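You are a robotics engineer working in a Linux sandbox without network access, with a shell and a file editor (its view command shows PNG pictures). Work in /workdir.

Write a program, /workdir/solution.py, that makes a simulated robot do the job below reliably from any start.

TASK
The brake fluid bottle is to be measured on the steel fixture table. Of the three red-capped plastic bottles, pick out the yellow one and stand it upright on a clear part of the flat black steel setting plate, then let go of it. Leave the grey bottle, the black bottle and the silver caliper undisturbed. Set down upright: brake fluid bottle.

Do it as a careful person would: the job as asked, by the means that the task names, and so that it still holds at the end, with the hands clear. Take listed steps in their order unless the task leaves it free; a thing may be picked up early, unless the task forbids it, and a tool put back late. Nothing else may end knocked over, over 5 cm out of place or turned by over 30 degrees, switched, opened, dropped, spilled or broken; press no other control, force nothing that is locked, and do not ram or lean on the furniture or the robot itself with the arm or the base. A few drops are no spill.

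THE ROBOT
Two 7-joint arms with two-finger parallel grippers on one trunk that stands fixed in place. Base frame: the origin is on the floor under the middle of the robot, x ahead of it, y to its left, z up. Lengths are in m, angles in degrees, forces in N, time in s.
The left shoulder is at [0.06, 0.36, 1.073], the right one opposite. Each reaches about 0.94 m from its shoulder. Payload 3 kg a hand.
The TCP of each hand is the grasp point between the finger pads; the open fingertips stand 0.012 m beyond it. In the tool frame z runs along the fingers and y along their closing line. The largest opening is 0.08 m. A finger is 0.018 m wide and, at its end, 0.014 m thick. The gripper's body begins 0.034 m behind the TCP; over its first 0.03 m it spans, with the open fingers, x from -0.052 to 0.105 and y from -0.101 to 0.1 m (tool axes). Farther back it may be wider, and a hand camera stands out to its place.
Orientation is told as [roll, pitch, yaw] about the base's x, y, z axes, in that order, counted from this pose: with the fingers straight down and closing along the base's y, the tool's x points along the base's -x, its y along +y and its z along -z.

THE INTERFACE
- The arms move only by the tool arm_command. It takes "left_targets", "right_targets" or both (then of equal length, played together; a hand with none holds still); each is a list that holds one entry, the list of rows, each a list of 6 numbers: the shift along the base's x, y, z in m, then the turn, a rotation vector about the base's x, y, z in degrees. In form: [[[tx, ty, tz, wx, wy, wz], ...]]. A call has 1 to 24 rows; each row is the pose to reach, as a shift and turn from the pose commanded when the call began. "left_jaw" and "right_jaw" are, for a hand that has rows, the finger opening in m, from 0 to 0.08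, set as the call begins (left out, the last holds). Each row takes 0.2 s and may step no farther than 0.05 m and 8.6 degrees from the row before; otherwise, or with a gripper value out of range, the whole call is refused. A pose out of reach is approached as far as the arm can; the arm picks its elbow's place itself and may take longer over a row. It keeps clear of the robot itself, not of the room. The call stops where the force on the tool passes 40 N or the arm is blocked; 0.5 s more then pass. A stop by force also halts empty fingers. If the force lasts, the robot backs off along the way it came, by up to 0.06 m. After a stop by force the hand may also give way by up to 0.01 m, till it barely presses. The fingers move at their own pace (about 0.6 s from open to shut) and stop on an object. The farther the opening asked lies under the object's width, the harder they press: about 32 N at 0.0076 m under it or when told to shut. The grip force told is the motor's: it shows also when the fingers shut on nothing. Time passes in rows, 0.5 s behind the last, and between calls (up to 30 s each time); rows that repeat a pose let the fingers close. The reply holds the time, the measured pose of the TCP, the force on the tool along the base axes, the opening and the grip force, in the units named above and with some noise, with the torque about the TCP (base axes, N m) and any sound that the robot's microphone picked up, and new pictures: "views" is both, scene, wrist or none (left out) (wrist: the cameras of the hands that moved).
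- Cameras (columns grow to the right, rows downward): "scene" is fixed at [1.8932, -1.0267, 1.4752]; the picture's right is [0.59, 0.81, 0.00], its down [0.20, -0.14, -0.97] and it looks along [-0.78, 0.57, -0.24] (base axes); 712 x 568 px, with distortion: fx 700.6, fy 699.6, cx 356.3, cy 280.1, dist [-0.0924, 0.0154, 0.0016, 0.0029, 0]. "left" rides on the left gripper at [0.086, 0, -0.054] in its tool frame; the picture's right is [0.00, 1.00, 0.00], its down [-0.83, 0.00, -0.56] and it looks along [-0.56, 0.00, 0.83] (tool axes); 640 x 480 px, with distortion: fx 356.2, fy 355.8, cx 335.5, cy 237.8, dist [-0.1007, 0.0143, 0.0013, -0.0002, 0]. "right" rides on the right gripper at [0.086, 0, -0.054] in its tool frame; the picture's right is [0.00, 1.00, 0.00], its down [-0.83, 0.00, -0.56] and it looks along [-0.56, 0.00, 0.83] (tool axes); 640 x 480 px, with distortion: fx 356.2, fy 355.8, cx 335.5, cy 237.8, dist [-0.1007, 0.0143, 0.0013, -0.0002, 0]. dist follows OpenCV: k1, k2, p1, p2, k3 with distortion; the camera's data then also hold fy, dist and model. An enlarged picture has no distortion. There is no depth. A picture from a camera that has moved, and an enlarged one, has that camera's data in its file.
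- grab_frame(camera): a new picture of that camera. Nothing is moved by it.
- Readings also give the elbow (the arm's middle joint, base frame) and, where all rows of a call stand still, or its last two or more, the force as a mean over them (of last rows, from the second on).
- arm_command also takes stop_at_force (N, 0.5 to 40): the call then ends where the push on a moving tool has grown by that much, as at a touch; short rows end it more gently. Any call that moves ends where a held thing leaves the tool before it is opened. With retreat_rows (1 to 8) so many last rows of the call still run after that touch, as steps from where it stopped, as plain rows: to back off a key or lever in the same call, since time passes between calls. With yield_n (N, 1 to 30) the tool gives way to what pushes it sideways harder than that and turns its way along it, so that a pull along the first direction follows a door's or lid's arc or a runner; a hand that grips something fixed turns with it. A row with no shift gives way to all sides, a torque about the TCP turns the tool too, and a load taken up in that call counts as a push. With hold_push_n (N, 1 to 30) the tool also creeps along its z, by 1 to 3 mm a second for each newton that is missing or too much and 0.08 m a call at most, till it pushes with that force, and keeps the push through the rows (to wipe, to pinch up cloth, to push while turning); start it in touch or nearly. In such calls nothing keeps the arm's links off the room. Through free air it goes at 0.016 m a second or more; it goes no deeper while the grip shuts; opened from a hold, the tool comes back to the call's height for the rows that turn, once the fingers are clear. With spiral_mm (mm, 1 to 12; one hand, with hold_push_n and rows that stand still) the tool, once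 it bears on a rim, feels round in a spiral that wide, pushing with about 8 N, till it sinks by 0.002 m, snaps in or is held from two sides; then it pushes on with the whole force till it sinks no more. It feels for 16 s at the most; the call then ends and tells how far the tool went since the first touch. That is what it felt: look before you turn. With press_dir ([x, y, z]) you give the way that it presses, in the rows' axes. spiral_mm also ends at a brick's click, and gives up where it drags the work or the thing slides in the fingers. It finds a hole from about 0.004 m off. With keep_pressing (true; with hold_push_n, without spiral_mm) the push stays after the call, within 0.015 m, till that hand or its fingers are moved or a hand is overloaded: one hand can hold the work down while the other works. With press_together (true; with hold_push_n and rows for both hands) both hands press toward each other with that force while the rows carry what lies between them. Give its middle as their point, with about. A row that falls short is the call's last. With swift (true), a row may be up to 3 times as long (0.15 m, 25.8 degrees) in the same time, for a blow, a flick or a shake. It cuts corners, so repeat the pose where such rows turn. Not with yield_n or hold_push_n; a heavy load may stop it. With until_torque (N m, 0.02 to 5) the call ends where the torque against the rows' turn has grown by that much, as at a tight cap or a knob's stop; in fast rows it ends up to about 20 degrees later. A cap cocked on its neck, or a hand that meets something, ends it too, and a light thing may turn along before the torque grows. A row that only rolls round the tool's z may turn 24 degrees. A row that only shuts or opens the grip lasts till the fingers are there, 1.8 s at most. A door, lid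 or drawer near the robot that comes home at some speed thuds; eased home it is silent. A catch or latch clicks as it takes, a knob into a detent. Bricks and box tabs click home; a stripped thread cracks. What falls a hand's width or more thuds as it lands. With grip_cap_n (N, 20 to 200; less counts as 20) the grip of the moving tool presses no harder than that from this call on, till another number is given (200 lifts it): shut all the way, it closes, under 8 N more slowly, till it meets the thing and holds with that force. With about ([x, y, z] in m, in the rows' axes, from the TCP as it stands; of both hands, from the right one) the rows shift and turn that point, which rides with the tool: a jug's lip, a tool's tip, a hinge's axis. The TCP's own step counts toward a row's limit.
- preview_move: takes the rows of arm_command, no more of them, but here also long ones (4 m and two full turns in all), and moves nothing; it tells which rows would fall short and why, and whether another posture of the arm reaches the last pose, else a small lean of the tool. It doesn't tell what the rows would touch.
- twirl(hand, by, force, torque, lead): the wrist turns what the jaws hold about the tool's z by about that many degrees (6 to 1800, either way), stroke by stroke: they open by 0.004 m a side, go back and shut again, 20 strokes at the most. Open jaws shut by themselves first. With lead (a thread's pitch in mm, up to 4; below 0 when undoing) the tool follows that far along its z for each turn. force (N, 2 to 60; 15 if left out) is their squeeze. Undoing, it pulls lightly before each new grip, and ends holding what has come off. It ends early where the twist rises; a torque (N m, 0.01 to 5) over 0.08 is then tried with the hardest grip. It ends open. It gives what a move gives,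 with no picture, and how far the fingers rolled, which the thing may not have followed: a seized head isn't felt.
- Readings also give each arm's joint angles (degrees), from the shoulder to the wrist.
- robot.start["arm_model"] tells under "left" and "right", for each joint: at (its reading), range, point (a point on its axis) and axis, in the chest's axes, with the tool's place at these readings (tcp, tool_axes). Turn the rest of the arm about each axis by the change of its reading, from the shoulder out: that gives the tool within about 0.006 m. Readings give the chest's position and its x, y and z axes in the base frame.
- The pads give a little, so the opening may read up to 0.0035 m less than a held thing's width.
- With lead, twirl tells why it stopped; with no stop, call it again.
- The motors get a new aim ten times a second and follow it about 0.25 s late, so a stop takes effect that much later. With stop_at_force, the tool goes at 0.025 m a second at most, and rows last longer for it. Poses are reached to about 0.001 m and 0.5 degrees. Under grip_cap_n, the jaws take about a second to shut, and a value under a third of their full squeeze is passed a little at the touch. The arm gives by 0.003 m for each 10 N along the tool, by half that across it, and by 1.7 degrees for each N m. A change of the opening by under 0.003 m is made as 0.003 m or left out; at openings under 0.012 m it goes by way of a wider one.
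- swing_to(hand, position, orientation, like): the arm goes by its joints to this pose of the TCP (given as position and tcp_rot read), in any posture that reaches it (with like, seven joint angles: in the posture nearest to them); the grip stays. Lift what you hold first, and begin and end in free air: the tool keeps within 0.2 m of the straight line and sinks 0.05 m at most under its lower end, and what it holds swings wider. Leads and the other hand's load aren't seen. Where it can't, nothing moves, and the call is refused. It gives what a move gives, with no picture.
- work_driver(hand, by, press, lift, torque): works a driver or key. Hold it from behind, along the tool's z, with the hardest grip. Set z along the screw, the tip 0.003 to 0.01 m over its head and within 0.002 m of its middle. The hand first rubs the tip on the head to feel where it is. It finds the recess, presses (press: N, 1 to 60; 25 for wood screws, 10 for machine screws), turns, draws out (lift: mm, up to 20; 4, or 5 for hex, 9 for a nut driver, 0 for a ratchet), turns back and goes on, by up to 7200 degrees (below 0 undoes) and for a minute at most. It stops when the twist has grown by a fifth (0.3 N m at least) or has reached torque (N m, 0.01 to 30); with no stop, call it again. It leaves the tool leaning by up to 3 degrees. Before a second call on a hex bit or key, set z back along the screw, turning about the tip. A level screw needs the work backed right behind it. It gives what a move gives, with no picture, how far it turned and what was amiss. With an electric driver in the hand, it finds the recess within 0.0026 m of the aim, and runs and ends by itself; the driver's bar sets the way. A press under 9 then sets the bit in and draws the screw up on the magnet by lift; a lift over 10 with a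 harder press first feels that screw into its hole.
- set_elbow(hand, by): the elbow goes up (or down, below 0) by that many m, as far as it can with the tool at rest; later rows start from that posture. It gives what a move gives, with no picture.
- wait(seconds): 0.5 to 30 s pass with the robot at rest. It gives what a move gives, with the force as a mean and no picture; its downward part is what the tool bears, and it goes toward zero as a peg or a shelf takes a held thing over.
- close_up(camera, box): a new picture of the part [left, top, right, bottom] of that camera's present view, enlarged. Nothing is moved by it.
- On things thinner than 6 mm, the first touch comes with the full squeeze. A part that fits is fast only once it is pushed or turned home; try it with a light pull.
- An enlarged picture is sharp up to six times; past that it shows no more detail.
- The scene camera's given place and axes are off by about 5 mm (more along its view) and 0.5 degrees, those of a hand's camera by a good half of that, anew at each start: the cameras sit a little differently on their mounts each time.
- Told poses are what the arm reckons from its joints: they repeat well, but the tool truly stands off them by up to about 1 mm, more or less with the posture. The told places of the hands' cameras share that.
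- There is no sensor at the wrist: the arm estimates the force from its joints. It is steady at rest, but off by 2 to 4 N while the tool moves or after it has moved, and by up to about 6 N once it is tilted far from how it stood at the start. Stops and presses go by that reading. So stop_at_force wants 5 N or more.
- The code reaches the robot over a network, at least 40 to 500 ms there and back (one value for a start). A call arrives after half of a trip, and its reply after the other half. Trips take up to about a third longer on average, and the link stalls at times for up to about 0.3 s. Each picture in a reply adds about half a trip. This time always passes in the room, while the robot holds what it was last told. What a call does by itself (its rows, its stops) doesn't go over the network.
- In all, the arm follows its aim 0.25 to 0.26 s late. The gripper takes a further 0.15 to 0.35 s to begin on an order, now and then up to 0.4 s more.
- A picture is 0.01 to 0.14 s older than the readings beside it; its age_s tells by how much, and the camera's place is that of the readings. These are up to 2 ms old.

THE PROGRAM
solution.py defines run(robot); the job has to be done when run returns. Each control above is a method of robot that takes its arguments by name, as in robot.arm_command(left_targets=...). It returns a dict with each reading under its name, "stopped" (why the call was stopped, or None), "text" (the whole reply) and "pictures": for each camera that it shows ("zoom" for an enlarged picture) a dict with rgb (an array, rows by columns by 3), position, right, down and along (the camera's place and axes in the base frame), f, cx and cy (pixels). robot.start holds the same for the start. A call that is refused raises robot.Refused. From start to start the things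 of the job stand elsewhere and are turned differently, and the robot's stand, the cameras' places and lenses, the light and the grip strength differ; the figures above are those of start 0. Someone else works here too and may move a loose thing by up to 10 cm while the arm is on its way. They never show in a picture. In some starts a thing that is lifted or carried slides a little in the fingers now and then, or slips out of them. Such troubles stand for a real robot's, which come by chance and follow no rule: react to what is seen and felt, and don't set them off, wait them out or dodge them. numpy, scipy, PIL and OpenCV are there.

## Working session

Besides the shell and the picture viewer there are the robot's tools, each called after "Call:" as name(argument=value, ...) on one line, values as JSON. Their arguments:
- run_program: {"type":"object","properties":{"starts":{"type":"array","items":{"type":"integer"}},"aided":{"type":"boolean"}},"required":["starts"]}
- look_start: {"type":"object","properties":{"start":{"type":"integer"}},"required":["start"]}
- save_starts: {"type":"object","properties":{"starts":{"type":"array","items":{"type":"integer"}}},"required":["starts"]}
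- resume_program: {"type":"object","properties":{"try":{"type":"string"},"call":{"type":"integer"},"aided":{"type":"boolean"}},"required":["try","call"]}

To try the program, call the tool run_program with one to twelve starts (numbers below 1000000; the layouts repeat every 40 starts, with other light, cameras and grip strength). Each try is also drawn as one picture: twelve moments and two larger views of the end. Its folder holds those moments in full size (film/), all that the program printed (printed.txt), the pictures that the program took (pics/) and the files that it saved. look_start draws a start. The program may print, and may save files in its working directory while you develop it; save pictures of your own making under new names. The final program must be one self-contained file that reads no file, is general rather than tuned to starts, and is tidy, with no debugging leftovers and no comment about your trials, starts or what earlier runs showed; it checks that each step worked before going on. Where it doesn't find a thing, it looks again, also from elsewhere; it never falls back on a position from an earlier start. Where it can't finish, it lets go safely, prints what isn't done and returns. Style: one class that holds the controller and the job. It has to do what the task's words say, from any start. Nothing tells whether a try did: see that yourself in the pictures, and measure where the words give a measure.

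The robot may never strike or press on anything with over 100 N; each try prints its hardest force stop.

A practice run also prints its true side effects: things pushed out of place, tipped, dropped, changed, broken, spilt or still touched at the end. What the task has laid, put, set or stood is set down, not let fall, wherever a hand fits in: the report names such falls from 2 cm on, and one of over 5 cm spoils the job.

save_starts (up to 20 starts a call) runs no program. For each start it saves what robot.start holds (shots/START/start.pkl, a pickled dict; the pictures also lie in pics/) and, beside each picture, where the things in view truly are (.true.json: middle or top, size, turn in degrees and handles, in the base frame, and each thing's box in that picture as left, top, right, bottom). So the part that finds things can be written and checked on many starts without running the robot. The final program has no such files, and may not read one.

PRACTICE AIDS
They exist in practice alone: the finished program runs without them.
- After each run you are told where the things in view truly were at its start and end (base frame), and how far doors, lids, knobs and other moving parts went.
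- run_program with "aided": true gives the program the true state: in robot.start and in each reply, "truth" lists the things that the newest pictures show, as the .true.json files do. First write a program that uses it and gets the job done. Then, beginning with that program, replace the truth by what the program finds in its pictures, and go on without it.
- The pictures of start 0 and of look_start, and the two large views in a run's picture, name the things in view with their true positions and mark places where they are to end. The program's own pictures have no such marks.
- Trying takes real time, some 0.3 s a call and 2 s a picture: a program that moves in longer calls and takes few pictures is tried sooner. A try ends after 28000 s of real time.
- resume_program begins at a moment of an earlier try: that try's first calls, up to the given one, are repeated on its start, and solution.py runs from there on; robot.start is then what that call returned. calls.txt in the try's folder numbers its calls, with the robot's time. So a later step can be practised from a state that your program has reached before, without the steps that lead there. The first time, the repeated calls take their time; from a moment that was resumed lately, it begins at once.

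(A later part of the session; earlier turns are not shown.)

```bash
cd /workdir && cat main.py
```

```text
"""Stand the yellow brake fluid bottle on a clear part of the steel setting plate.

Both hand cameras survey the table from above. The bottle is taken at its cap and carried
just above the table, round the other bottles. Where one arm cannot reach both ends of the
way, the bottle is stood on the table in between and the other arm goes on with it.
"""
import cv2
import numpy as np
from scipy import ndimage, sparse
from scipy.optimize import least_squares, minimize
from scipy.sparse.csgraph import dijkstra
from scipy.spatial.transform import Rotation

# The things of the job (m).
CAP_RADIUS, CAP_HEIGHT = 0.0194, 0.020
CAP_LEVEL = 0.215  # middle of the cap over the bottle's foot
BODY_HALF = np.array([0.0585, 0.029])
BODY_RADIUS, BODY_HEIGHT = 0.060, 0.158
PLATE_HALF = np.array([0.125, 0.155])
PLATE_HEIGHT = 0.018

# The robot. Hand parts are rounded boxes in the tool frame: middle, half size, rounding.
SIDE = {"left": 1.0, "right": -1.0}
FINGERS_DOWN = Rotation.from_matrix(np.diag([-1.0, 1.0, -1.0]))
OPEN = 0.08
WRIST_BEHIND, WRIST_ASIDE = 0.207, 0.088
STRETCH_MIN, STRETCH_EASY, STRETCH_MAX = 0.28, 0.66, 0.708  # from shoulder to wrist
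HAND_PARTS = (
    ((0.0, 0.0, -0.067), (0.030, 0.103, 0.033), 0.0),
    ((0.026, 0.0, -0.060), (0.080, 0.030, 0.026), 0.0),
    ((0.0, 0.0, -0.190), (0.0, 0.0, 0.050), 0.055),
    ((-WRIST_ASIDE, 0.0, -WRIST_BEHIND), (0.0, 0.080, 0.0), 0.060),
)
# Where the hand camera sees a dark pad meet its white finger (tool frame, fingers shut).
PAD_BORDER = np.vstack([np.linspace((0.0079, 0.0102, 0.0081), (0.0079, 0.0102, -0.0039), 8),
                        np.linspace((0.0121, 0.0058, -0.0087), (-0.002, 0.0058, -0.0087), 8)])

# How the job is done.
UP = np.array([0.0, 0.0, 1.0])
VIEWPOINTS = ((0.42, 0.26, 1.56), (0.56, 0.22, 1.52), (0.44, 0.46, 1.56), (0.33, 0.24, 1.58))
TILTS = (20.0, 32.0, 45.0, 58.0)  # of the hand; more tilt reaches farther
HOVER, CARRY_LIFT = 0.06, 0.016
STAGE_LENGTH = 0.14  # carried between two looks
SLIDE_LIMIT = 0.006
RELAY_COST = 0.5
MAX_ROUNDS = 12

# Maps of the table: a fine one for pictures and a coarse one for routes.
MAP_ORIGIN, MAP_END = np.array([0.24, -0.90]), np.array([1.14, 0.90])
FINE, COARSE = 0.003, 0.01


class BottleJob:
    """Controller and job. A step that fails raises RuntimeError, and a new round begins."""

    def __init__(self, robot):
        self.robot = robot
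        self.readings = dict(robot.start)
        self.commanded = {hand: self.pose(hand) for hand in SIDE}
        chest = np.array(robot.start["chest position"])
        self.shoulder = {hand: chest + [0.06, 0.36 * side, 0.0] for hand, side in SIDE.items()}
        self.fine, self.coarse = self.grid(FINE), self.grid(COARSE)
        self.cells = self.coarse.reshape(-1, 2)
        self.links = self.grid_links(self.coarse.shape[:2])
        self.mount_error = {}  # of each hand's camera, in the tool frame
        self.table_z = None
        self.table_edge = None  # inward normal and offset of the near edge
        self.cap = None  # middle of the yellow bottle's cap
        self.yaw = None  # of the yellow bottle's long side
        self.others = []  # middles of the other bottles' caps
        self.plate = None  # x, y, yaw
        self.clutter = np.zeros(self.fine.shape[:2], bool)  # what lies on the plate
        self.holder = None  # the hand that grips the bottle
        self.tilt = None
        self.grip_z = None  # height of the gripping TCP with the bottle's foot on the table
        self.grip_yaw = None  # the bottle's yaw less the hand's heading
        self.grip_depth = None  # the cap's height over the TCP when it was gripped
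        self.slide = 0.0

    # ------------------------------------------------------------------ geometry

    @staticmethod
    def grid(step):
        axes = [np.arange(low, high, step) for low, high in zip(MAP_ORIGIN, MAP_END)]
        return np.stack(np.meshgrid(*axes, indexing="ij"), axis=-1)

    @staticmethod
    def grid_links(shape):
        """Pairs of neighbouring cells, as two arrays of flat indices."""
        index = np.arange(shape[0] * shape[1]).reshape(shape)
        pairs = ((index[1:], index[:-1]), (index[:, 1:], index[:, :-1]),
                 (index[1:, 1:], index[:-1, :-1]), (index[1:, :-1], index[:-1, 1:]))
        return tuple(np.concatenate([pair[end].ravel() for pair in pairs]) for end in (0, 1))

    @staticmethod
    def sample(fine_map, xy):
        index = np.moveaxis((xy - MAP_ORIGIN) / FINE, -1, 0)
        return ndimage.map_coordinates(fine_map, index, order=1, mode="nearest")

    @staticmethod
    def turned(xy, degrees):
        z = (xy[..., 0] + 1j * xy[..., 1]) * np.exp(1j * np.radians(degrees))
        return np.stack([z.real, z.imag], axis=-1)

    @staticmethod
    def at_height(xy, z):
        return np.concatenate([xy, np.full(xy.shape[:-1] + (1,), z)], axis=-1)

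    @staticmethod
    def box_distance(points, half):
        """Distance from a box about the origin, below zero inside it."""
        beyond = np.abs(points) - half
        return np.linalg.norm(np.maximum(beyond, 0), axis=-1) + np.minimum(beyond.max(axis=-1), 0)

    @staticmethod
    def circle(radius, count=24):
        angle = np.linspace(0, 2 * np.pi, count, endpoint=False)
        return radius * np.stack([np.cos(angle), np.sin(angle)], axis=-1)

    def footprint(self, xy, yaw):
        """Outline of a bottle at each place; a circle that holds it where yaw is None."""
        if yaw is None:
            return xy[..., None, :] + self.circle(BODY_RADIUS)
        unit = self.circle(1.0)
        rounded = BODY_HALF * unit / np.linalg.norm(unit, ord=4, axis=1, keepdims=True)
        return xy[..., None, :] + self.turned(rounded, np.asarray(yaw)[..., None])

    def plate_distance(self, xy):
        return self.box_distance(self.turned(xy - self.plate[:2], -self.plate[2]), PLATE_HALF)

    def clutter_distances(self):
        if not self.clutter.any():
            return np.ones(self.clutter.shape)
        return ndimage.distance_transform_edt(~self.clutter) * FINE

    # ------------------------------------------------------------------- cameras

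    @staticmethod
    def lens(picture):
        matrix = np.array([[picture["f"], 0, picture["cx"]],
                           [0, picture.get("fy", picture["f"]), picture["cy"]], [0, 0, 1]])
        axes = np.array([picture["right"], picture["down"], picture["along"]])
        return matrix, np.asarray(picture.get("dist", np.zeros(5)), float), axes

    def project(self, picture, points):
        matrix, (k1, k2, p1, p2, k3), axes = self.lens(picture)
        local = (points - picture["position"]) @ axes.T
        x, y = np.moveaxis(local[..., :2] / np.maximum(local[..., 2:], 0.01), -1, 0)
        r2 = np.minimum(x * x + y * y, 3.0)
        radial = 1 + r2 * (k1 + r2 * (k2 + r2 * k3))
        bent = np.stack([x * radial + 2 * p1 * x * y + p2 * (r2 + 2 * x * x),
                         y * radial + 2 * p2 * x * y + p1 * (r2 + 2 * y * y)], axis=-1)
        return bent * matrix.diagonal()[:2] + matrix[:2, 2]

    def rays(self, picture, pixels):
        matrix, dist, axes = self.lens(picture)
        flat = cv2.undistortPoints(pixels.reshape(-1, 1, 2).astype(float), matrix, dist)
        return self.at_height(flat[:, 0], 1.0) @ axes

    def measure_mount(self, hand, picture):
        """Find how far the camera is off its told place, by where it shows the finger pads."""
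        position, rotation = self.pose(hand)
        light = cv2.GaussianBlur(np.log(picture["rgb"].mean(axis=2) + 12), (0, 0), 1.0)
        border = PAD_BORDER + [0, self.readings[f"{hand}_finger_gap"] / 2, 0]
        error = np.zeros(3)
        for step, aside in ((0.0012, 5.0), (0.0003, 2.0)):
            errors = error + np.mgrid[-10:11, -10:11, -10:11].reshape(3, -1).T * step
            contrast = np.zeros(len(errors))
            for way in (-1, 1):
                points = position + rotation.apply(border * [1, way, 1]) - rotation.apply(errors)[:, None]
                u, v = np.moveaxis(self.project(picture, points), -1, 0)
                finger, pad = (ndimage.map_coordinates(light, [v, u + k * way * aside], order=1) for k in (1, -1))
                contrast += np.tanh(finger - pad).mean(axis=1) / 2
            error = errors[np.argmax(contrast)]
        if contrast.max() > 0.48:
            self.mount_error[hand] = error

    def look(self, hand):
        """A new picture of a hand's camera, with its true place and the corners of the fingers."""
        picture = dict(self.robot.grab_frame(camera=hand)["pictures"][hand])
        position, rotation = self.pose(hand)
        if hand not in self.mount_error and hand != self.holder:
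            self.measure_mount(hand, picture)
        picture["position"] = picture["position"] + rotation.apply(self.mount_error.get(hand, np.zeros(3)))
        inner = self.readings[f"{hand}_finger_gap"] / 2 - 0.003
        corners = np.array([(x, inner + y, z) for x in (-0.014, 0.014)
                            for y, z in ((0, 0.015), (0.021, 0.015), (0, -0.04), (0.04, -0.04))])
        picture["fingers"] = [position + rotation.apply(corners * [1, way, 1]) for way in (-1, 1)]
        return picture

    def silhouette(self, picture, points):
        """Mask of the pixels that the convex hull of these points covers."""
        mask = np.zeros(picture["rgb"].shape[:2], np.uint8)
        pixels = np.clip(self.project(picture, points), -5000, 5000).round().astype(np.int32)
        return cv2.fillConvexPoly(mask, cv2.convexHull(pixels), 1)

    def bottle_silhouette(self, picture, cap, yaw, from_height=0.0):
        outline, foot = self.footprint(cap[:2], yaw), cap[2] - CAP_LEVEL
        return self.silhouette(picture, np.vstack([
            self.at_height(outline, foot + from_height), self.at_height(outline, foot + BODY_HEIGHT),
            self.at_height(cap[:2] + self.circle(CAP_RADIUS), cap[2] - CAP_HEIGHT / 2)]))

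    def top_view(self, picture, z):
        """Log colours of the level z on the fine map, and where no finger or bottle hides it."""
        hidden = self.bottle_silhouette(picture, self.cap, self.yaw)
        for other in self.others:
            hidden |= self.bottle_silhouette(picture, other, None)
        for corners in picture["fingers"]:
            hidden |= self.silhouette(picture, corners)
        free = 1 - cv2.dilate(hidden, np.ones((15, 15), np.uint8))
        pixels = self.project(picture, self.at_height(self.fine, z)).astype(np.float32)
        colours = cv2.remap(picture["rgb"], pixels, None, cv2.INTER_LINEAR).astype(np.float32)
        return np.log(colours + 12), cv2.remap(free, pixels, None, cv2.INTER_NEAREST) > 0

    @staticmethod
    def colour_mask(picture, hue, spread, saturation):
        smooth = cv2.GaussianBlur(picture["rgb"].astype(np.float32) / 255, (0, 0), 0.7)
        h, s, v = cv2.split(cv2.cvtColor(smooth, cv2.COLOR_RGB2HSV))
        near = np.abs((h - hue + 180) % 360 - 180) < spread
        return (near & (s > saturation) & (s * v > 0.2)).astype(np.uint8)

    # --------------------------------------------------------------- the bottles

    def fit_cap(self, picture, outline):
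        """Middle of the upright cap that has this outline, or None if no cap has it."""
        rays, eye = self.rays(picture, outline), picture["position"]
        rays /= np.linalg.norm(rays, axis=1, keepdims=True)
        if rays[:, 2].max() > -0.1:
            return None

        def misses(cap):
            top, bottom = (eye[:2] + rays[:, :2] * (cap[2] + dz - eye[2]) / rays[:, 2:] - cap[:2]
                           for dz in (CAP_HEIGHT / 2, -CAP_HEIGHT / 2))
            span = bottom - top
            share = np.clip(-(top * span).sum(1) / ((span * span).sum(1) + 1e-12), 0, 1)
            return np.linalg.norm(top + share[:, None] * span, axis=1) - CAP_RADIUS

        middle = rays.mean(axis=0)
        guess = eye + middle * CAP_RADIUS / np.linalg.norm(rays - middle, axis=1).mean()
        fit = least_squares(misses, guess, loss="cauchy", f_scale=0.0005, x_scale=0.01)
        distance = np.linalg.norm(guess - eye)
        fits = (np.mean(np.abs(fit.fun) < 0.0006 + distance / picture["f"]) > 0.75
                and np.linalg.norm(fit.x - guess) < 0.35 * distance)
        on_map = np.all((MAP_ORIGIN < fit.x[:2]) & (fit.x[:2] < MAP_END))
        return fit.x if fits and on_map else None

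    def caps_in(self, picture):
        """The red caps in a picture: each one's middle and how yellow the shoulder under it is."""
        red = self.colour_mask(picture, 0, 16, 0.42)
        red = cv2.morphologyEx(red, cv2.MORPH_CLOSE, np.ones((3, 3), np.uint8))
        yellow = self.colour_mask(picture, 50, 18, 0.3)
        colours = cv2.GaussianBlur(picture["rgb"].astype(np.float32), (0, 0), 0.7)
        redness = colours[..., 0] - colours[..., 1]
        found = []
        for contour in cv2.findContours(red, cv2.RETR_EXTERNAL, cv2.CHAIN_APPROX_SIMPLE)[0]:
            hull = cv2.convexHull(contour)
            if cv2.contourArea(hull) < 150:
                continue
            around = cv2.dilate(cv2.fillConvexPoly(np.zeros_like(red), hull, 1), np.ones((7, 7))) > 0
            half_red = around & (redness > 0.5 * np.median(redness[around & (red > 0)]))
            hull = cv2.convexHull(cv2.findNonZero(half_red.astype(np.uint8)))
            blob = cv2.fillConvexPoly(np.zeros_like(red), hull, 1)
            outline = cv2.findContours(blob, cv2.RETR_EXTERNAL, cv2.CHAIN_APPROX_NONE)[0][0][:, 0]
            inside = np.all((outline > 1) & (outline < np.array(red.shape[::-1]) - 2), axis=1)
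            cap = self.fit_cap(picture, outline[inside]) if inside.mean() > 0.65 else None
            if cap is not None:
                shoulder = self.silhouette(picture, cap + self.at_height(self.circle(0.032), -0.04))
                shoulder &= 1 - blob
                found.append((cap, (yellow & shoulder).sum() / max(shoulder.sum(), 1)))
        return found

    @staticmethod
    def on_level(eye, point, z):
        return eye + (point - eye) * (z - eye[2]) / (point[2] - eye[2])

    @staticmethod
    def triangulate(sightings):
        """The point nearest to the lines of sight (eye, point, ...)."""
        matrix, vector = np.zeros((3, 3)), np.zeros(3)
        for eye, point, _ in sightings:
            ray = (point - eye) / np.linalg.norm(point - eye)
            across = np.eye(3) - 0.995 * np.outer(ray, ray)
            matrix += across
            vector += across @ point
        return np.linalg.solve(matrix, vector)

    def find_bottles(self, pictures):
        """Place the upright bottles and the table's level; tell whether the yellow one is there."""
        groups = []
        for picture in pictures:
            for cap, yellow in self.caps_in(picture):
                gaps = [np.linalg.norm(self.triangulate(group) - cap) for group in groups]
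                if min(gaps, default=1.0) > 0.075:
                    groups.append([])
                    gaps.append(0.0)
< truncated lines 297-462 >
... = self.sample(self.clutter_distances(), outline).min(axis=1)
        for other in self.others:
            gap = np.minimum(gap, np.linalg.norm(outline - other[:2], axis=2).min(axis=1) - BODY_RADIUS)
            gap[np.linalg.norm(self.cells - other[:2], axis=1) < BODY_RADIUS] = -BODY_RADIUS
        normal, offset = self.table_edge
        overhang = np.clip(0.07 + offset - self.cells @ normal, 0, 0.1)
        from_plate = self.plate_distance(outline)
        over_rim = (from_plate.min(axis=1) < 0.005) & (self.plate_distance(self.cells) > -0.025)
        passing = 1 + 60 * np.exp(-gap / 0.01) + (overhang / 0.018) ** 2 + 3 * over_rim
        on_table = np.min([gap, from_plate.min(axis=1), (outline @ normal).min(axis=1) - offset], axis=0)
        on_plate = np.minimum(gap, -from_plate.max(axis=1))
        pausing = np.where(on_table > 0.012, 3 * np.exp(-on_table / 0.012), np.inf)
        ending = np.where(on_plate > 0.008, 10 * np.exp(-on_plate / 0.015), np.inf)
        return passing, pausing, ending

    def spread(self, passing, initial):
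        """Least cost of a way to each cell from cells with an initial cost, and the cells before."""
        a, b = self.links
        count = len(self.cells)
        weight = (passing[a] + passing[b]) / 2 * np.linalg.norm(self.cells[a] - self.cells[b], axis=1)
        weight = np.concatenate([weight, initial + 1e-9])
        a, b = np.concatenate([a, np.full(count, count)]), np.concatenate([b, np.arange(count)])
        usable = np.isfinite(weight)
        graph = sparse.csr_matrix((weight[usable], (a[usable], b[usable])), shape=(count + 1,) * 2)
        cost, before = dijkstra(graph, directed=False, indices=count, return_predecessors=True)
        return cost[:count], before[:count]

    def plan(self, grips, stop_soon=False):
        """The best of these grips (hand, tilt) and its route: to the plate, or to a place for a new grip."""
        standing = {(hand, tilt): 0.1 * self.arm_costs(hand, tilt, 0.0) for hand in SIDE for tilt in TILTS}
        moving = {grip: self.arm_costs(*grip, CARRY_LIFT) for grip in standing}
        passing, _, ending = self.bottle_costs(None)
        if not np.isfinite(ending).any():
            ending = np.min([self.bottle_costs(yaw)[2] for yaw in (0.0, 45.0, 90.0, 135.0)], axis=0)
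        if not np.isfinite(ending).any():
            raise RuntimeError("the plate has no clear part that is large enough")
        ending -= ending.min()
        onward = np.min([self.spread(passing + moving[grip], ending + standing[grip])[0] + standing[grip]
                         for grip in standing], axis=0)
        here = np.argmin(np.linalg.norm(self.cells - self.cap[:2], axis=1))
        best_cost, best = np.inf, None
        for hand, tilt in grips:
            turn = self.heading(hand, self.cells) - self.heading(hand, self.cap[:2])
            passing, pausing, ending = self.bottle_costs(self.yaw + turn)
            initial = np.where(np.arange(len(self.cells)) == here, standing[hand, tilt], np.inf)
            cost, before = self.spread(passing + moving[hand, tilt], initial)
            if np.isfinite(ending).any():
                ending -= ending.min()
            pausing = 0.1 * pausing if stop_soon else pausing + RELAY_COST + onward
            cost += np.minimum(ending, pausing) + standing[hand, tilt]
            if cost.min() < best_cost:
                best_cost, best = cost.min(), (hand, tilt, self.trace(before, np.argmin(cost)))
        if best is None:
            raise RuntimeError("no arm has a way from the bottle to the plate")
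        return best

    def trace(self, before, cell):
        """The smoothed route from the bottle to this cell."""
        chain = [cell]
        while before[chain[-1]] < len(self.cells):
            chain.append(before[chain[-1]])
        route = np.vstack([self.cap[:2], self.cells[chain[-2::-1]]])
        padded = np.pad(route, ((6, 6), (0, 0)), mode="edge")
        return ndimage.gaussian_filter1d(padded, 1.5, axis=0, mode="nearest")

    # -------------------------------------------------------------------- motion

    def pose(self, hand):
        turn = Rotation.from_euler("xyz", self.readings[f"{hand}_tcp_rot"], degrees=True)
        return np.array(self.readings[f"{hand}_position"]), turn * FINGERS_DOWN

    def move(self, routes, step=0.04, **options):
        """Take hands through lists of poses (of equal length), easing in and out; tell why it stopped."""
        routes = {hand: [self.commanded[hand]] + poses for hand, poses in routes.items()}
        lengths = np.max([[max(np.linalg.norm(q - p) / step, np.degrees((s * r.inv()).magnitude()) / 8, 1e-6)
                           for (p, r), (q, s) in zip(poses, poses[1:])] for poses in routes.values()], axis=0)
        marks = np.concatenate([[0.0], np.cumsum(lengths)])
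        count = int(np.ceil(marks[-1])) + 2
        speed = np.minimum(3, np.minimum(np.arange(count) + 1, count - np.arange(count)))
        progress = np.interp(np.cumsum(speed) / speed.sum() * marks[-1], marks, np.arange(len(marks)))
        for part in np.array_split(progress, -(-count // 24)):
            stopped = self.command({hand: [self.between(poses, at) for at in part]
                                    for hand, poses in routes.items()}, **options)
            if stopped:
                return stopped
        return None

    @staticmethod
    def between(poses, at):
        index = min(int(at), len(poses) - 2)
        (p, r), (q, s), share = poses[index], poses[index + 1], at - index
        return p + share * (q - p), Rotation.from_rotvec(share * (s * r.inv()).as_rotvec()) * r

    def command(self, poses, **options):
        """One call with these poses as its rows; tell why it stopped or fell short, if it did."""
        for hand, rows in poses.items():
            position, rotation = self.commanded[hand]
            options[f"{hand}_targets"] = [[
                np.concatenate([p - position, (r * rotation.inv()).as_rotvec(degrees=True)]).tolist()
                for p, r in rows]]
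        self.readings.update(self.robot.arm_command(**options))
        stopped = self.readings["stopped"]
        for hand, rows in poses.items():
            if not stopped and np.linalg.norm(self.pose(hand)[0] - rows[-1][0]) > 0.008:
                stopped = f"the {hand} hand fell short"
        for hand, rows in poses.items():
            self.commanded[hand] = self.pose(hand) if stopped else rows[-1]
        return stopped

    def go(self, routes, **options):
        """A move that has to arrive."""
        stopped = self.move(routes, **options)
        if stopped:
            raise RuntimeError(stopped)

    def shifted(self, hand, shift):
        position, rotation = self.commanded[hand]
        return {hand: [(position + shift, rotation)]}

    def set_jaw(self, hand, opening):
        self.command({hand: [self.commanded[hand]] * 5}, **{f"{hand}_jaw": opening})
        return self.readings[f"{hand}_finger_gap"]

    def load(self, hand):
        """The downward force on the tool at rest."""
        self.readings.update(self.robot.wait(seconds=0.5))
        return -self.readings[f"{hand}_ft_force"][2]

    def view_pose(self, hand, viewpoint):
        position = np.array(viewpoint) * [1, SIDE[hand], 1]
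        return position, self.orientation(hand, position[:2], 55.0)

    def raise_hands(self, viewpoint):
        """Rise clear of the bottles and turn the cameras onto the table."""
        routes = {}
        for hand in SIDE:
            position, rotation = self.commanded[hand]
            goal = self.view_pose(hand, viewpoint)
            rise = np.clip(goal[0][2] - position[2], 0, 0.07)
            clear = (position + rise * (UP - 0.4 * rotation.apply(UP) * [1, 1, 0]), rotation)
            halfway = self.between([clear, goal], 0.5)
            if self.readings[f"{hand}_joint angles"][6] > -90:
                halfway = halfway[0], self.orientation(hand, halfway[0][:2], 25.0, spin=90.0)
            routes[hand] = [clear, halfway, goal]
        self.go(routes)

    # ------------------------------------------------------------------- the job

    def survey(self):
        """Find all things afresh, from more viewpoints where the first does not show them."""
        pictures = []
        for viewpoint in VIEWPOINTS:
            self.raise_hands(viewpoint)
            pictures += [self.look(hand) for hand in SIDE]
            self.plate = None
            if not self.find_bottles(pictures):
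                missing = "no upright yellow bottle is to be seen"
            elif len(self.others) < 2 and viewpoint != VIEWPOINTS[-1]:
                missing = "another bottle is not to be seen"
            elif not self.find_plate(pictures):
                missing = "the setting plate is not to be seen"
            else:
                self.find_clutter(pictures)
                self.find_table_edge(pictures)
                return
        raise RuntimeError(missing)

    def stands_on_plate(self):
        outline = self.footprint(self.cap[:2], self.yaw)
        return (self.plate_distance(outline).max() < 0
                and self.sample(self.clutter_distances(), outline).min() > 0.003
                and abs(self.cap[2] - CAP_LEVEL - PLATE_HEIGHT - self.table_z) < 0.025)

    def cap_near(self, picture, place, within):
        caps = [cap for cap, _ in self.caps_in(picture) if np.linalg.norm(cap - place) < within]
        return min(caps, key=lambda cap: np.linalg.norm(cap - place), default=None)

    def pick(self, hand, tilt):
        """Come down on the cap, looking again at each height, then grip it and lift the bottle."""
        for height, options in ((HOVER, {}), (0.035, {"step": 0.012}), (0.0, {"step": 0.005, "stop_at_force": 9})):
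            rotation = self.orientation(hand, self.cap[:2], tilt)
            self.go({hand: [(self.cap + (height - 0.003) * UP, rotation)]}, **options)
            picture = self.look(hand)
            cap = self.cap_near(picture, self.cap, 0.03 if height == HOVER else 0.008)
            if cap is None:
                raise RuntimeError("the bottle is no longer where it was seen")
            self.cap = cap
            if height == HOVER:
                self.yaw = self.find_yaw([picture])
        if abs(self.set_jaw(hand, 0.0) - 2 * CAP_RADIUS) > 0.005:
            raise RuntimeError("the fingers did not shut on the cap")
        position = self.pose(hand)[0]
        self.holder, self.tilt, self.slide = hand, tilt, 0.0
        self.grip_z = position[2] - PLATE_HEIGHT * (self.plate_distance(position[:2]) < 0)
        self.grip_yaw = self.yaw - self.heading(hand, position[:2])
        cap = self.cap_near(self.look(hand), position, 0.015)
        if cap is None:
            raise RuntimeError("the cap is not between the fingers")
        self.grip_depth = cap[2] - position[2]
        self.go({hand: [self.carry_pose(self.commanded[hand][0][:2])]}, step=0.006)

    def carry_pose(self, xy):
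        """The pose that holds the bottle just over the table, or over the plate when near it."""
        outline = self.footprint(xy, self.grip_yaw + self.heading(self.holder, xy))
        step_up = np.interp(self.plate_distance(outline).min(), [0.02, 0.045], [PLATE_HEIGHT, 0.0])
        z = self.grip_z + self.slide + CARRY_LIFT + step_up
        return np.append(xy, z), self.orientation(self.holder, xy, self.tilt)

    def holds(self):
        return abs(self.readings[f"{self.holder}_finger_gap"] - 2 * CAP_RADIUS) < 0.008

    def check_carry(self):
        """See how the bottle sits in the fingers and whether anything around has been moved."""
        pictures = {hand: self.look(hand) for hand in SIDE}
        position = self.pose(self.holder)[0]
        cap = self.cap_near(pictures[self.holder], position, 0.035)
        if cap is None or not self.holds():
            raise RuntimeError("the bottle has slipped from the fingers")
        self.slide = self.grip_depth - (cap[2] - position[2])
        self.cap = np.append(self.commanded[self.holder][0][:2], cap[2])
        self.yaw = self.grip_yaw + self.heading(self.holder, position[:2])
        self.follow_others(pictures.values())
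        self.find_plate(pictures.values())
        self.find_clutter([pictures[self.holder]])

    def carry(self):
        """Carry the bottle in stages to where it is to be set down."""
        for _ in range(20):
            self.check_carry()
            hand, _, route = self.plan([(self.holder, self.tilt)], stop_soon=self.slide > SLIDE_LIMIT)
            along = np.cumsum(np.linalg.norm(np.diff(route, axis=0), axis=1))
            if along[-1] < 0.015:
                return
            stage = along[-1] / np.ceil(along[-1] / STAGE_LENGTH)
            self.go({hand: [self.carry_pose(xy) for xy in route[1:][along <= stage + 1e-6]]}, step=0.016)
        raise RuntimeError("the way to the plate keeps changing")

    def set_down(self):
        """Lower the bottle until what is under it takes its weight."""
        hand = self.holder
        hanging = self.load(hand)
        for _ in range(4):
            depth = self.commanded[hand][0][2] - (self.grip_z - 0.006)
            self.move(self.shifted(hand, -depth * UP), step=0.0025, stop_at_force=6)
            touch = self.pose(hand)[0][2]
            self.move(self.shifted(hand, -0.003 * UP))
            relief = hanging - self.load(hand)
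            if not self.holds() or relief > 5 or touch - self.pose(hand)[0][2] < 0.001:
                return
        raise RuntimeError("nothing takes the bottle's weight")

    def let_go(self):
        """Open the fingers, after setting down what they still hold."""
        if self.holder and self.holds():
            self.set_down()
        self.holder = None
        for hand in SIDE:
            if self.readings[f"{hand}_finger_gap"] < OPEN - 0.005 and self.set_jaw(hand, OPEN) < OPEN - 0.005:
                raise RuntimeError(f"the {hand} fingers did not open")

    def run(self):
        trouble = "the bottle has not reached the plate"
        for _ in range(MAX_ROUNDS):
            try:
                self.let_go()
                self.survey()
                if self.stands_on_plate():
                    print("Done: the brake fluid bottle stands upright on a clear part of the plate.")
                    return
                hand, tilt, _ = self.plan([(hand, tilt) for hand in SIDE for tilt in TILTS])
                self.pick(hand, tilt)
                self.carry()
            except (RuntimeError, self.robot.Refused) as error:
                trouble = str(error)
                print(f"Starting over: {trouble}")
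        try:
            self.let_go()
            self.raise_hands(VIEWPOINTS[0])
        except (RuntimeError, self.robot.Refused) as error:
            print(f"The hands are not clear: {error}")
        print(f"Not done: the brake fluid bottle is not known to stand on the plate ({trouble}).")


def run(robot):
    BottleJob(robot).run()
```

```bash
cd /workdir && cat devtail.py brief.py mont.py && ls runs
```

```text
def run(robot):
    import pickle, time
    f = open('log.txt', 'w'); store = []
    def log(*a): print(*a, file=f, flush=True)
    class Proxy:
        start = robot.start; Refused = robot.Refused
        def __getattr__(self, name):
            def call(**kw):
                o = getattr(robot, name)(**kw)
                if name == 'arm_command':
                    for h in SIDE:
                        if h + '_targets' in kw:
                            log('   mv', h[0], o['t'], len(kw[h + '_targets'][0]), o[h + '_position'], [round(q) for q in o[h + '_joint angles']], 'F', o[h + '_ft_force'], 'g', o[h + '_finger_gap'], o[h + '_finger_force'], (o['stopped'] or '')[:150], [l for l in o['text'].split('\n') if 'sound' in l or 'heard' in l] or '')
                if name == 'wait': log('   wait', o['left_ft_force'][2], o['right_ft_force'][2])
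                for t in o.get('truth', []):
                    if t['name'] == 'brake fluid bottle' and name == 'grab_frame': job.true = (t['centre'], t['yaw'], t['tilt'], t['foot_top_z'][0])
                return o
            return call
    job = BottleJob(Proxy()); job.true = ''
    r = lambda a: None if a is None else np.round(a, 3).tolist()
    def wrap(name):
        fn = getattr(job, name)
        def w(*a, **k):
            try: out = fn(*a, **k)
            except Exception as e:
                log(name, 'RAISED', e, job.true); raise
            if name == 'look': store.append((a[0], out, dict(job.readings, pictures=None), job.true))
            elif name == 'plan': log(' plan', out[0], out[1], r(out[2][-1]), k or '')
            else: log(name, 'cap', r(job.cap), r(job.yaw), 'slide', r(job.slide), 'plate', r(job.plate), 'oth', r([o[:2] for o in job.others]), 'clut', int(job.clutter.sum()), *(('tab', r(job.table_z), r(job.table_edge[1]), len(store)) if name == 'survey' else ()), job.true)
            return out
        setattr(job, name, w)
    for n in ('look', 'survey', 'plan', 'pick', 'check_carry'): wrap(n)
    try: job.run()
    finally: pickle.dump(store, open('looks.pkl', 'wb'))
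import sys,re,glob
for f in sorted(glob.glob(f'runs/{sys.argv[1]}_start*/log.txt')):
    t=open(f).read()
    sl=[float(x)*1e3 for x in re.findall(r'check_carry.*?slide (\S+)',t)]
    pl=re.findall(r'survey.*\n plan (\w)\w+ (\d+)',t)
    tl=re.findall(r'check_carry.*, (\d+), [\d.]+\)\n',t)
    q7=[int(x) for x in re.findall(r'(-?\d+)\] F',t)]
    print(f[9:-8],''.join(a+b for a,b in pl),'slide',[round(x) for x in sl],'tilt',''.join(tl),'q7',min(q7),'grip',max(map(float,re.findall(r' g \S+ (\S+)',t))),'pics',re.findall(r'tab \S+ \S+ (\d+)',t),set(re.findall(r'RAISED.{0,80}|\[\'.{0,60}',t)) or '')
import sys
from PIL import Image
out,cols,w=sys.argv[1],int(sys.argv[2]),int(sys.argv[3]); fs=sys.argv[4:]
h=w*3//4; W=Image.new('RGB',(cols*w,h*((len(fs)+cols-1)//cols)))
for i,f in enumerate(fs):
    im=Image.open(f).convert('RGB'); im.thumbnail((w,h)); W.paste(im,(w*(i%cols),h*(i//cols)))
W.save(out)
002_start0
003_start1
003_start3
003_start5
003_start9
004_start0
004_start10
004_start12
004_start13
004_start14
004_start15
004_start16
004_start18
004_start2
004_start4
004_start7
004_start8
005_start40
005_start41
005_start42
005_start43
005_start44
005_start45
006_start45
006_start46
006_start47
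006_start48
006_start49
006_start50
006_start51
006_start52
006_start53
006_start54
006_start55
006_start58
```

```bash
cd /workdir && sed -n 295,465p main.py
```

```text
                    gaps.append(0.0)
                groups[int(np.argmin(gaps))].append((picture["position"], cap, yellow))
        yellowness = [np.mean([sighting[2] for sighting in group]) for group in groups]
        if max(yellowness, default=0.0) < 0.4:
            return False
        target = groups.pop(int(np.argmax(yellowness)))
        levels = [self.triangulate(group)[2] for group in groups if len(group) > 1]
        if not levels:
            return False
        level = np.median(levels)
        self.table_z = level - CAP_LEVEL

        def place(group):
            return self.triangulate(group) if len(group) > 1 else self.on_level(*group[0][:2], level)

        self.cap = place(target)
        self.others = [place(group) for group in groups if abs(group[0][1][2] - level) < 0.07]
        self.yaw = self.find_yaw(pictures)
        return abs(target[0][1][2] - level) < 0.08

    def find_yaw(self, pictures):
        """The yaw at which the bottle's outline best follows the border of the yellow."""
        yaws = np.arange(0.0, 180.0, 3.0)
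        scores = np.zeros(len(yaws))
        band = np.ones((7, 7), np.uint8)
        for picture in pictures:
            yellow = self.colour_mask(picture, 50, 18, 0.3)
            for i, yaw in enumerate(yaws):
                shape = self.bottle_silhouette(picture, self.cap, yaw)
                inner, outer = shape - cv2.erode(shape, band), cv2.dilate(shape, band) - shape
                scores[i] += cv2.mean(yellow, inner)[0] - cv2.mean(yellow, outer)[0]
        return yaws[np.argmax(scores)]

    def follow_others(self, pictures):
        """Take over the new place of another bottle that has been moved."""
        level = self.table_z + CAP_LEVEL
        for picture in pictures:
            seen = [self.on_level(picture["position"], cap, level) for cap, _ in self.caps_in(picture)
                    if abs(cap[2] - level) < 0.05]
            seen = [cap for cap in seen if np.linalg.norm(cap[:2] - self.cap[:2]) > 0.06]
            missed = [i for i, other in enumerate(self.others)
                      if all(np.linalg.norm(cap - other) > 0.02 for cap in seen)]
            for cap in seen:
                gaps = [np.linalg.norm(cap - other) for other in self.others]
                if missed and min(gaps) > 0.02:
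                    moved = min(missed, key=gaps.__getitem__)
                    missed.remove(moved)
                    self.others[moved] = cap

    # --------------------------------------------------- the plate and the table

    def plate_evidence(self, pictures):
        """Fine map: +1 for the plate's greenish black, -1 for the table's colour, 0 for unknown."""
        total = np.zeros(self.fine.shape[:2], np.float32)
        for picture in pictures:
            colours, visible = self.top_view(picture, self.table_z + PLATE_HEIGHT)
            if not visible.any():
                continue
            colours = cv2.GaussianBlur(colours, (0, 0), 1.2)
            light, tint = colours.mean(axis=2), colours[..., 1] - colours[..., 0]
            dark = visible & (light < np.percentile(light[visible], 30) + 0.55)
            tint -= np.median(tint[dark])
            total += np.clip(tint / 0.035 - 1, -1, 1) * (dark & (tint < 0.3) | visible & (tint < -0.04))
        return np.clip(total, -1, 1)

    def plate_score(self, evidence, plate):
        """How well the evidence changes across this plate's rim: 1 at best."""
        unit = self.circle(1.0, 160)
        square = unit / np.abs(unit).max(axis=1, keepdims=True)
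        offsets = np.array([0.003, 0.008, 0.014, 0.02])[:, None, None]
        inner, outer = (
            self.sample(evidence, plate[:2] + self.turned(square * (PLATE_HALF + way * offsets), plate[2]))
            for way in (-1, 1))
        return (inner - outer).mean() / 2

    def find_plate(self, pictures):
        """Place the plate, unless its known place fits as well; tell whether it is seen."""
        evidence = self.plate_evidence(pictures)
        coarse = self.sample(cv2.blur(evidence, (3, 3)), self.coarse)
        window = np.moveaxis(np.mgrid[-24:25, -24:25], 0, -1) * COARSE
        candidates = []
        for yaw in np.arange(-90.0, 90.0, 4.0):
            distance = self.box_distance(self.turned(window, -yaw), PLATE_HALF)
            kernel = np.clip(-distance / COARSE, -1, 1) * (np.abs(distance) < 0.035)
            match = cv2.filter2D(coarse, -1, kernel, borderType=cv2.BORDER_CONSTANT)
            candidates.append((match.max(), *self.cells[np.argmax(match)], yaw))
        guess = np.array(max(candidates)[1:])
        simplex = guess + np.vstack([np.zeros(3), np.diag([0.008, 0.008, 2.0])])
        fit = minimize(lambda plate: -self.plate_score(evidence, plate), guess, method="Nelder-Mead",
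                       options={"initial_simplex": simplex, "xatol": 0.01})
        if -fit.fun < 0.35:
            return False
        if self.plate is None or -fit.fun > self.plate_score(evidence, self.plate) + 0.05:
            self.plate = fit.x
        return True

    def find_clutter(self, pictures):
        """Renew, where it is in view, the map of the bright things that lie on the plate."""
        seen, bright = np.zeros_like(self.clutter), np.zeros_like(self.clutter)
        on_plate = self.plate_distance(self.fine) < -0.012
        for picture in pictures:
            colours, visible = self.top_view(picture, self.table_z + PLATE_HEIGHT)
            if (visible & on_plate).sum() < 0.1 * on_plate.sum():
                continue
            colours -= np.median(colours[visible & on_plate], axis=0)
            silver = (colours.mean(axis=2) > 0.5) & (colours[..., 0] - colours[..., 2] < 0.3)
            bright |= ndimage.binary_opening(silver & visible, np.ones((3, 3)))
            seen |= visible
        labels, _ = ndimage.label(bright | self.clutter & ~seen)
        self.clutter = np.isin(labels, labels[on_plate | self.clutter]) & (labels > 0)

    def find_table_edge(self, pictures):
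        """The line, before the bottles, where the pale floor gives way to the dark table."""
        pale = np.zeros(self.fine.shape[:2])
        for picture in pictures:
            colours, visible = self.top_view(picture, self.table_z)
            red = colours[..., 0]
            pale += np.clip((red - np.percentile(red[visible], 30)) / 0.35 - 1, -1, 1) * visible
        caps = np.array([self.cap] + self.others)[:, :2]
        candidates = []
        for angle in np.arange(-20.0, 20.5, 1.0):
            normal = self.turned(np.array([1.0, 0.0]), angle)
            bins = np.maximum(self.fine @ normal / FINE, 0).astype(int)
            profile = np.bincount(bins.ravel(), pale.ravel())
            step = ndimage.correlate1d(profile, [1.0] * 6 + [-1.0] * 6)
            step = step[:int((caps @ normal).min() / FINE)]
            candidates.append((step.max(), angle, np.argmax(step) * FINE))
        strength, angle, offset = max(candidates)
        self.table_edge = (self.turned(np.array([1.0, 0.0]), angle), offset)
        return strength

    # -------------------------------------------------------------------- routes

    def heading(self, hand, xy):
        """The hand points away from its shoulder, a little outward to spare the wrist's range."""
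        away = xy - self.shoulder[hand][:2]
        return np.degrees(np.arctan2(away[..., 1], away[..., 0])) + 8.0 * SIDE[hand]

    def orientation(self, hand, xy, tilt, spin=180.0):
        """Fingers down and outward by tilt; spun half round, the camera is on the upper side."""
        angles = [self.heading(hand, np.asarray(xy)), -tilt, -spin * SIDE[hand]]
        return Rotation.from_euler("ZYZ", angles, degrees=True) * FINGERS_DOWN

    def in_tool_frame(self, hand, tilt, points, lift):
        """Points as the tool sees them while it holds the bottle over each cell."""
        offset = points - self.at_height(self.cells, self.table_z + CAP_LEVEL + lift)[:, None]
        offset[..., :2] = self.turned(offset, -self.heading(hand, self.cells)[:, None])
        axes = Rotation.from_euler("YZ", [-tilt, 180.0], degrees=True) * FINGERS_DOWN
        return offset @ axes.as_matrix()

    def arm_costs(self, hand, tilt, lift):
        """For each cell: the cost of the arm's stretch and of the hand's nearness to other caps."""
        shoulder = self.in_tool_frame(hand, tilt, self.shoulder[hand][None], 0.03)[:, 0]
        stretch = np.hypot(np.hypot(*shoulder[:, :2].T) - WRIST_ASIDE, shoulder[:, 2] + WRIST_BEHIND)
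        cost = (np.maximum(stretch - STRETCH_EASY, 0) / 0.02) ** 2 + (tilt / 60) ** 4
        for other in self.others:
            rim = other + self.at_height(self.circle(CAP_RADIUS, 8), CAP_HEIGHT / 2 + 0.003)
            local = self.in_tool_frame(hand, tilt, rim, lift)
            gap = np.min([self.box_distance(local - middle, half).min(axis=1) - rounding
                          for middle, half, rounding in HAND_PARTS], axis=0)
            cost += 30 * np.exp(-gap / 0.005)
        return np.where((STRETCH_MIN < stretch) & (stretch < STRETCH_MAX), cost, np.inf)

    def bottle_costs(self, yaws):
        """For each cell: the cost of passing it, of pausing on the table there and of ending there."""
        outline = self.footprint(self.cells, yaws)
        gap = self.sample(self.clutter_distances(), outline).min(axis=1)
        for other in self.others:
            gap = np.minimum(gap, np.linalg.norm(outline - other[:2], axis=2).min(axis=1) - BODY_RADIUS)
            gap[np.linalg.norm(self.cells - other[:2], axis=1) < BODY_RADIUS] = -BODY_RADIUS
        normal, offset = self.table_edge
```

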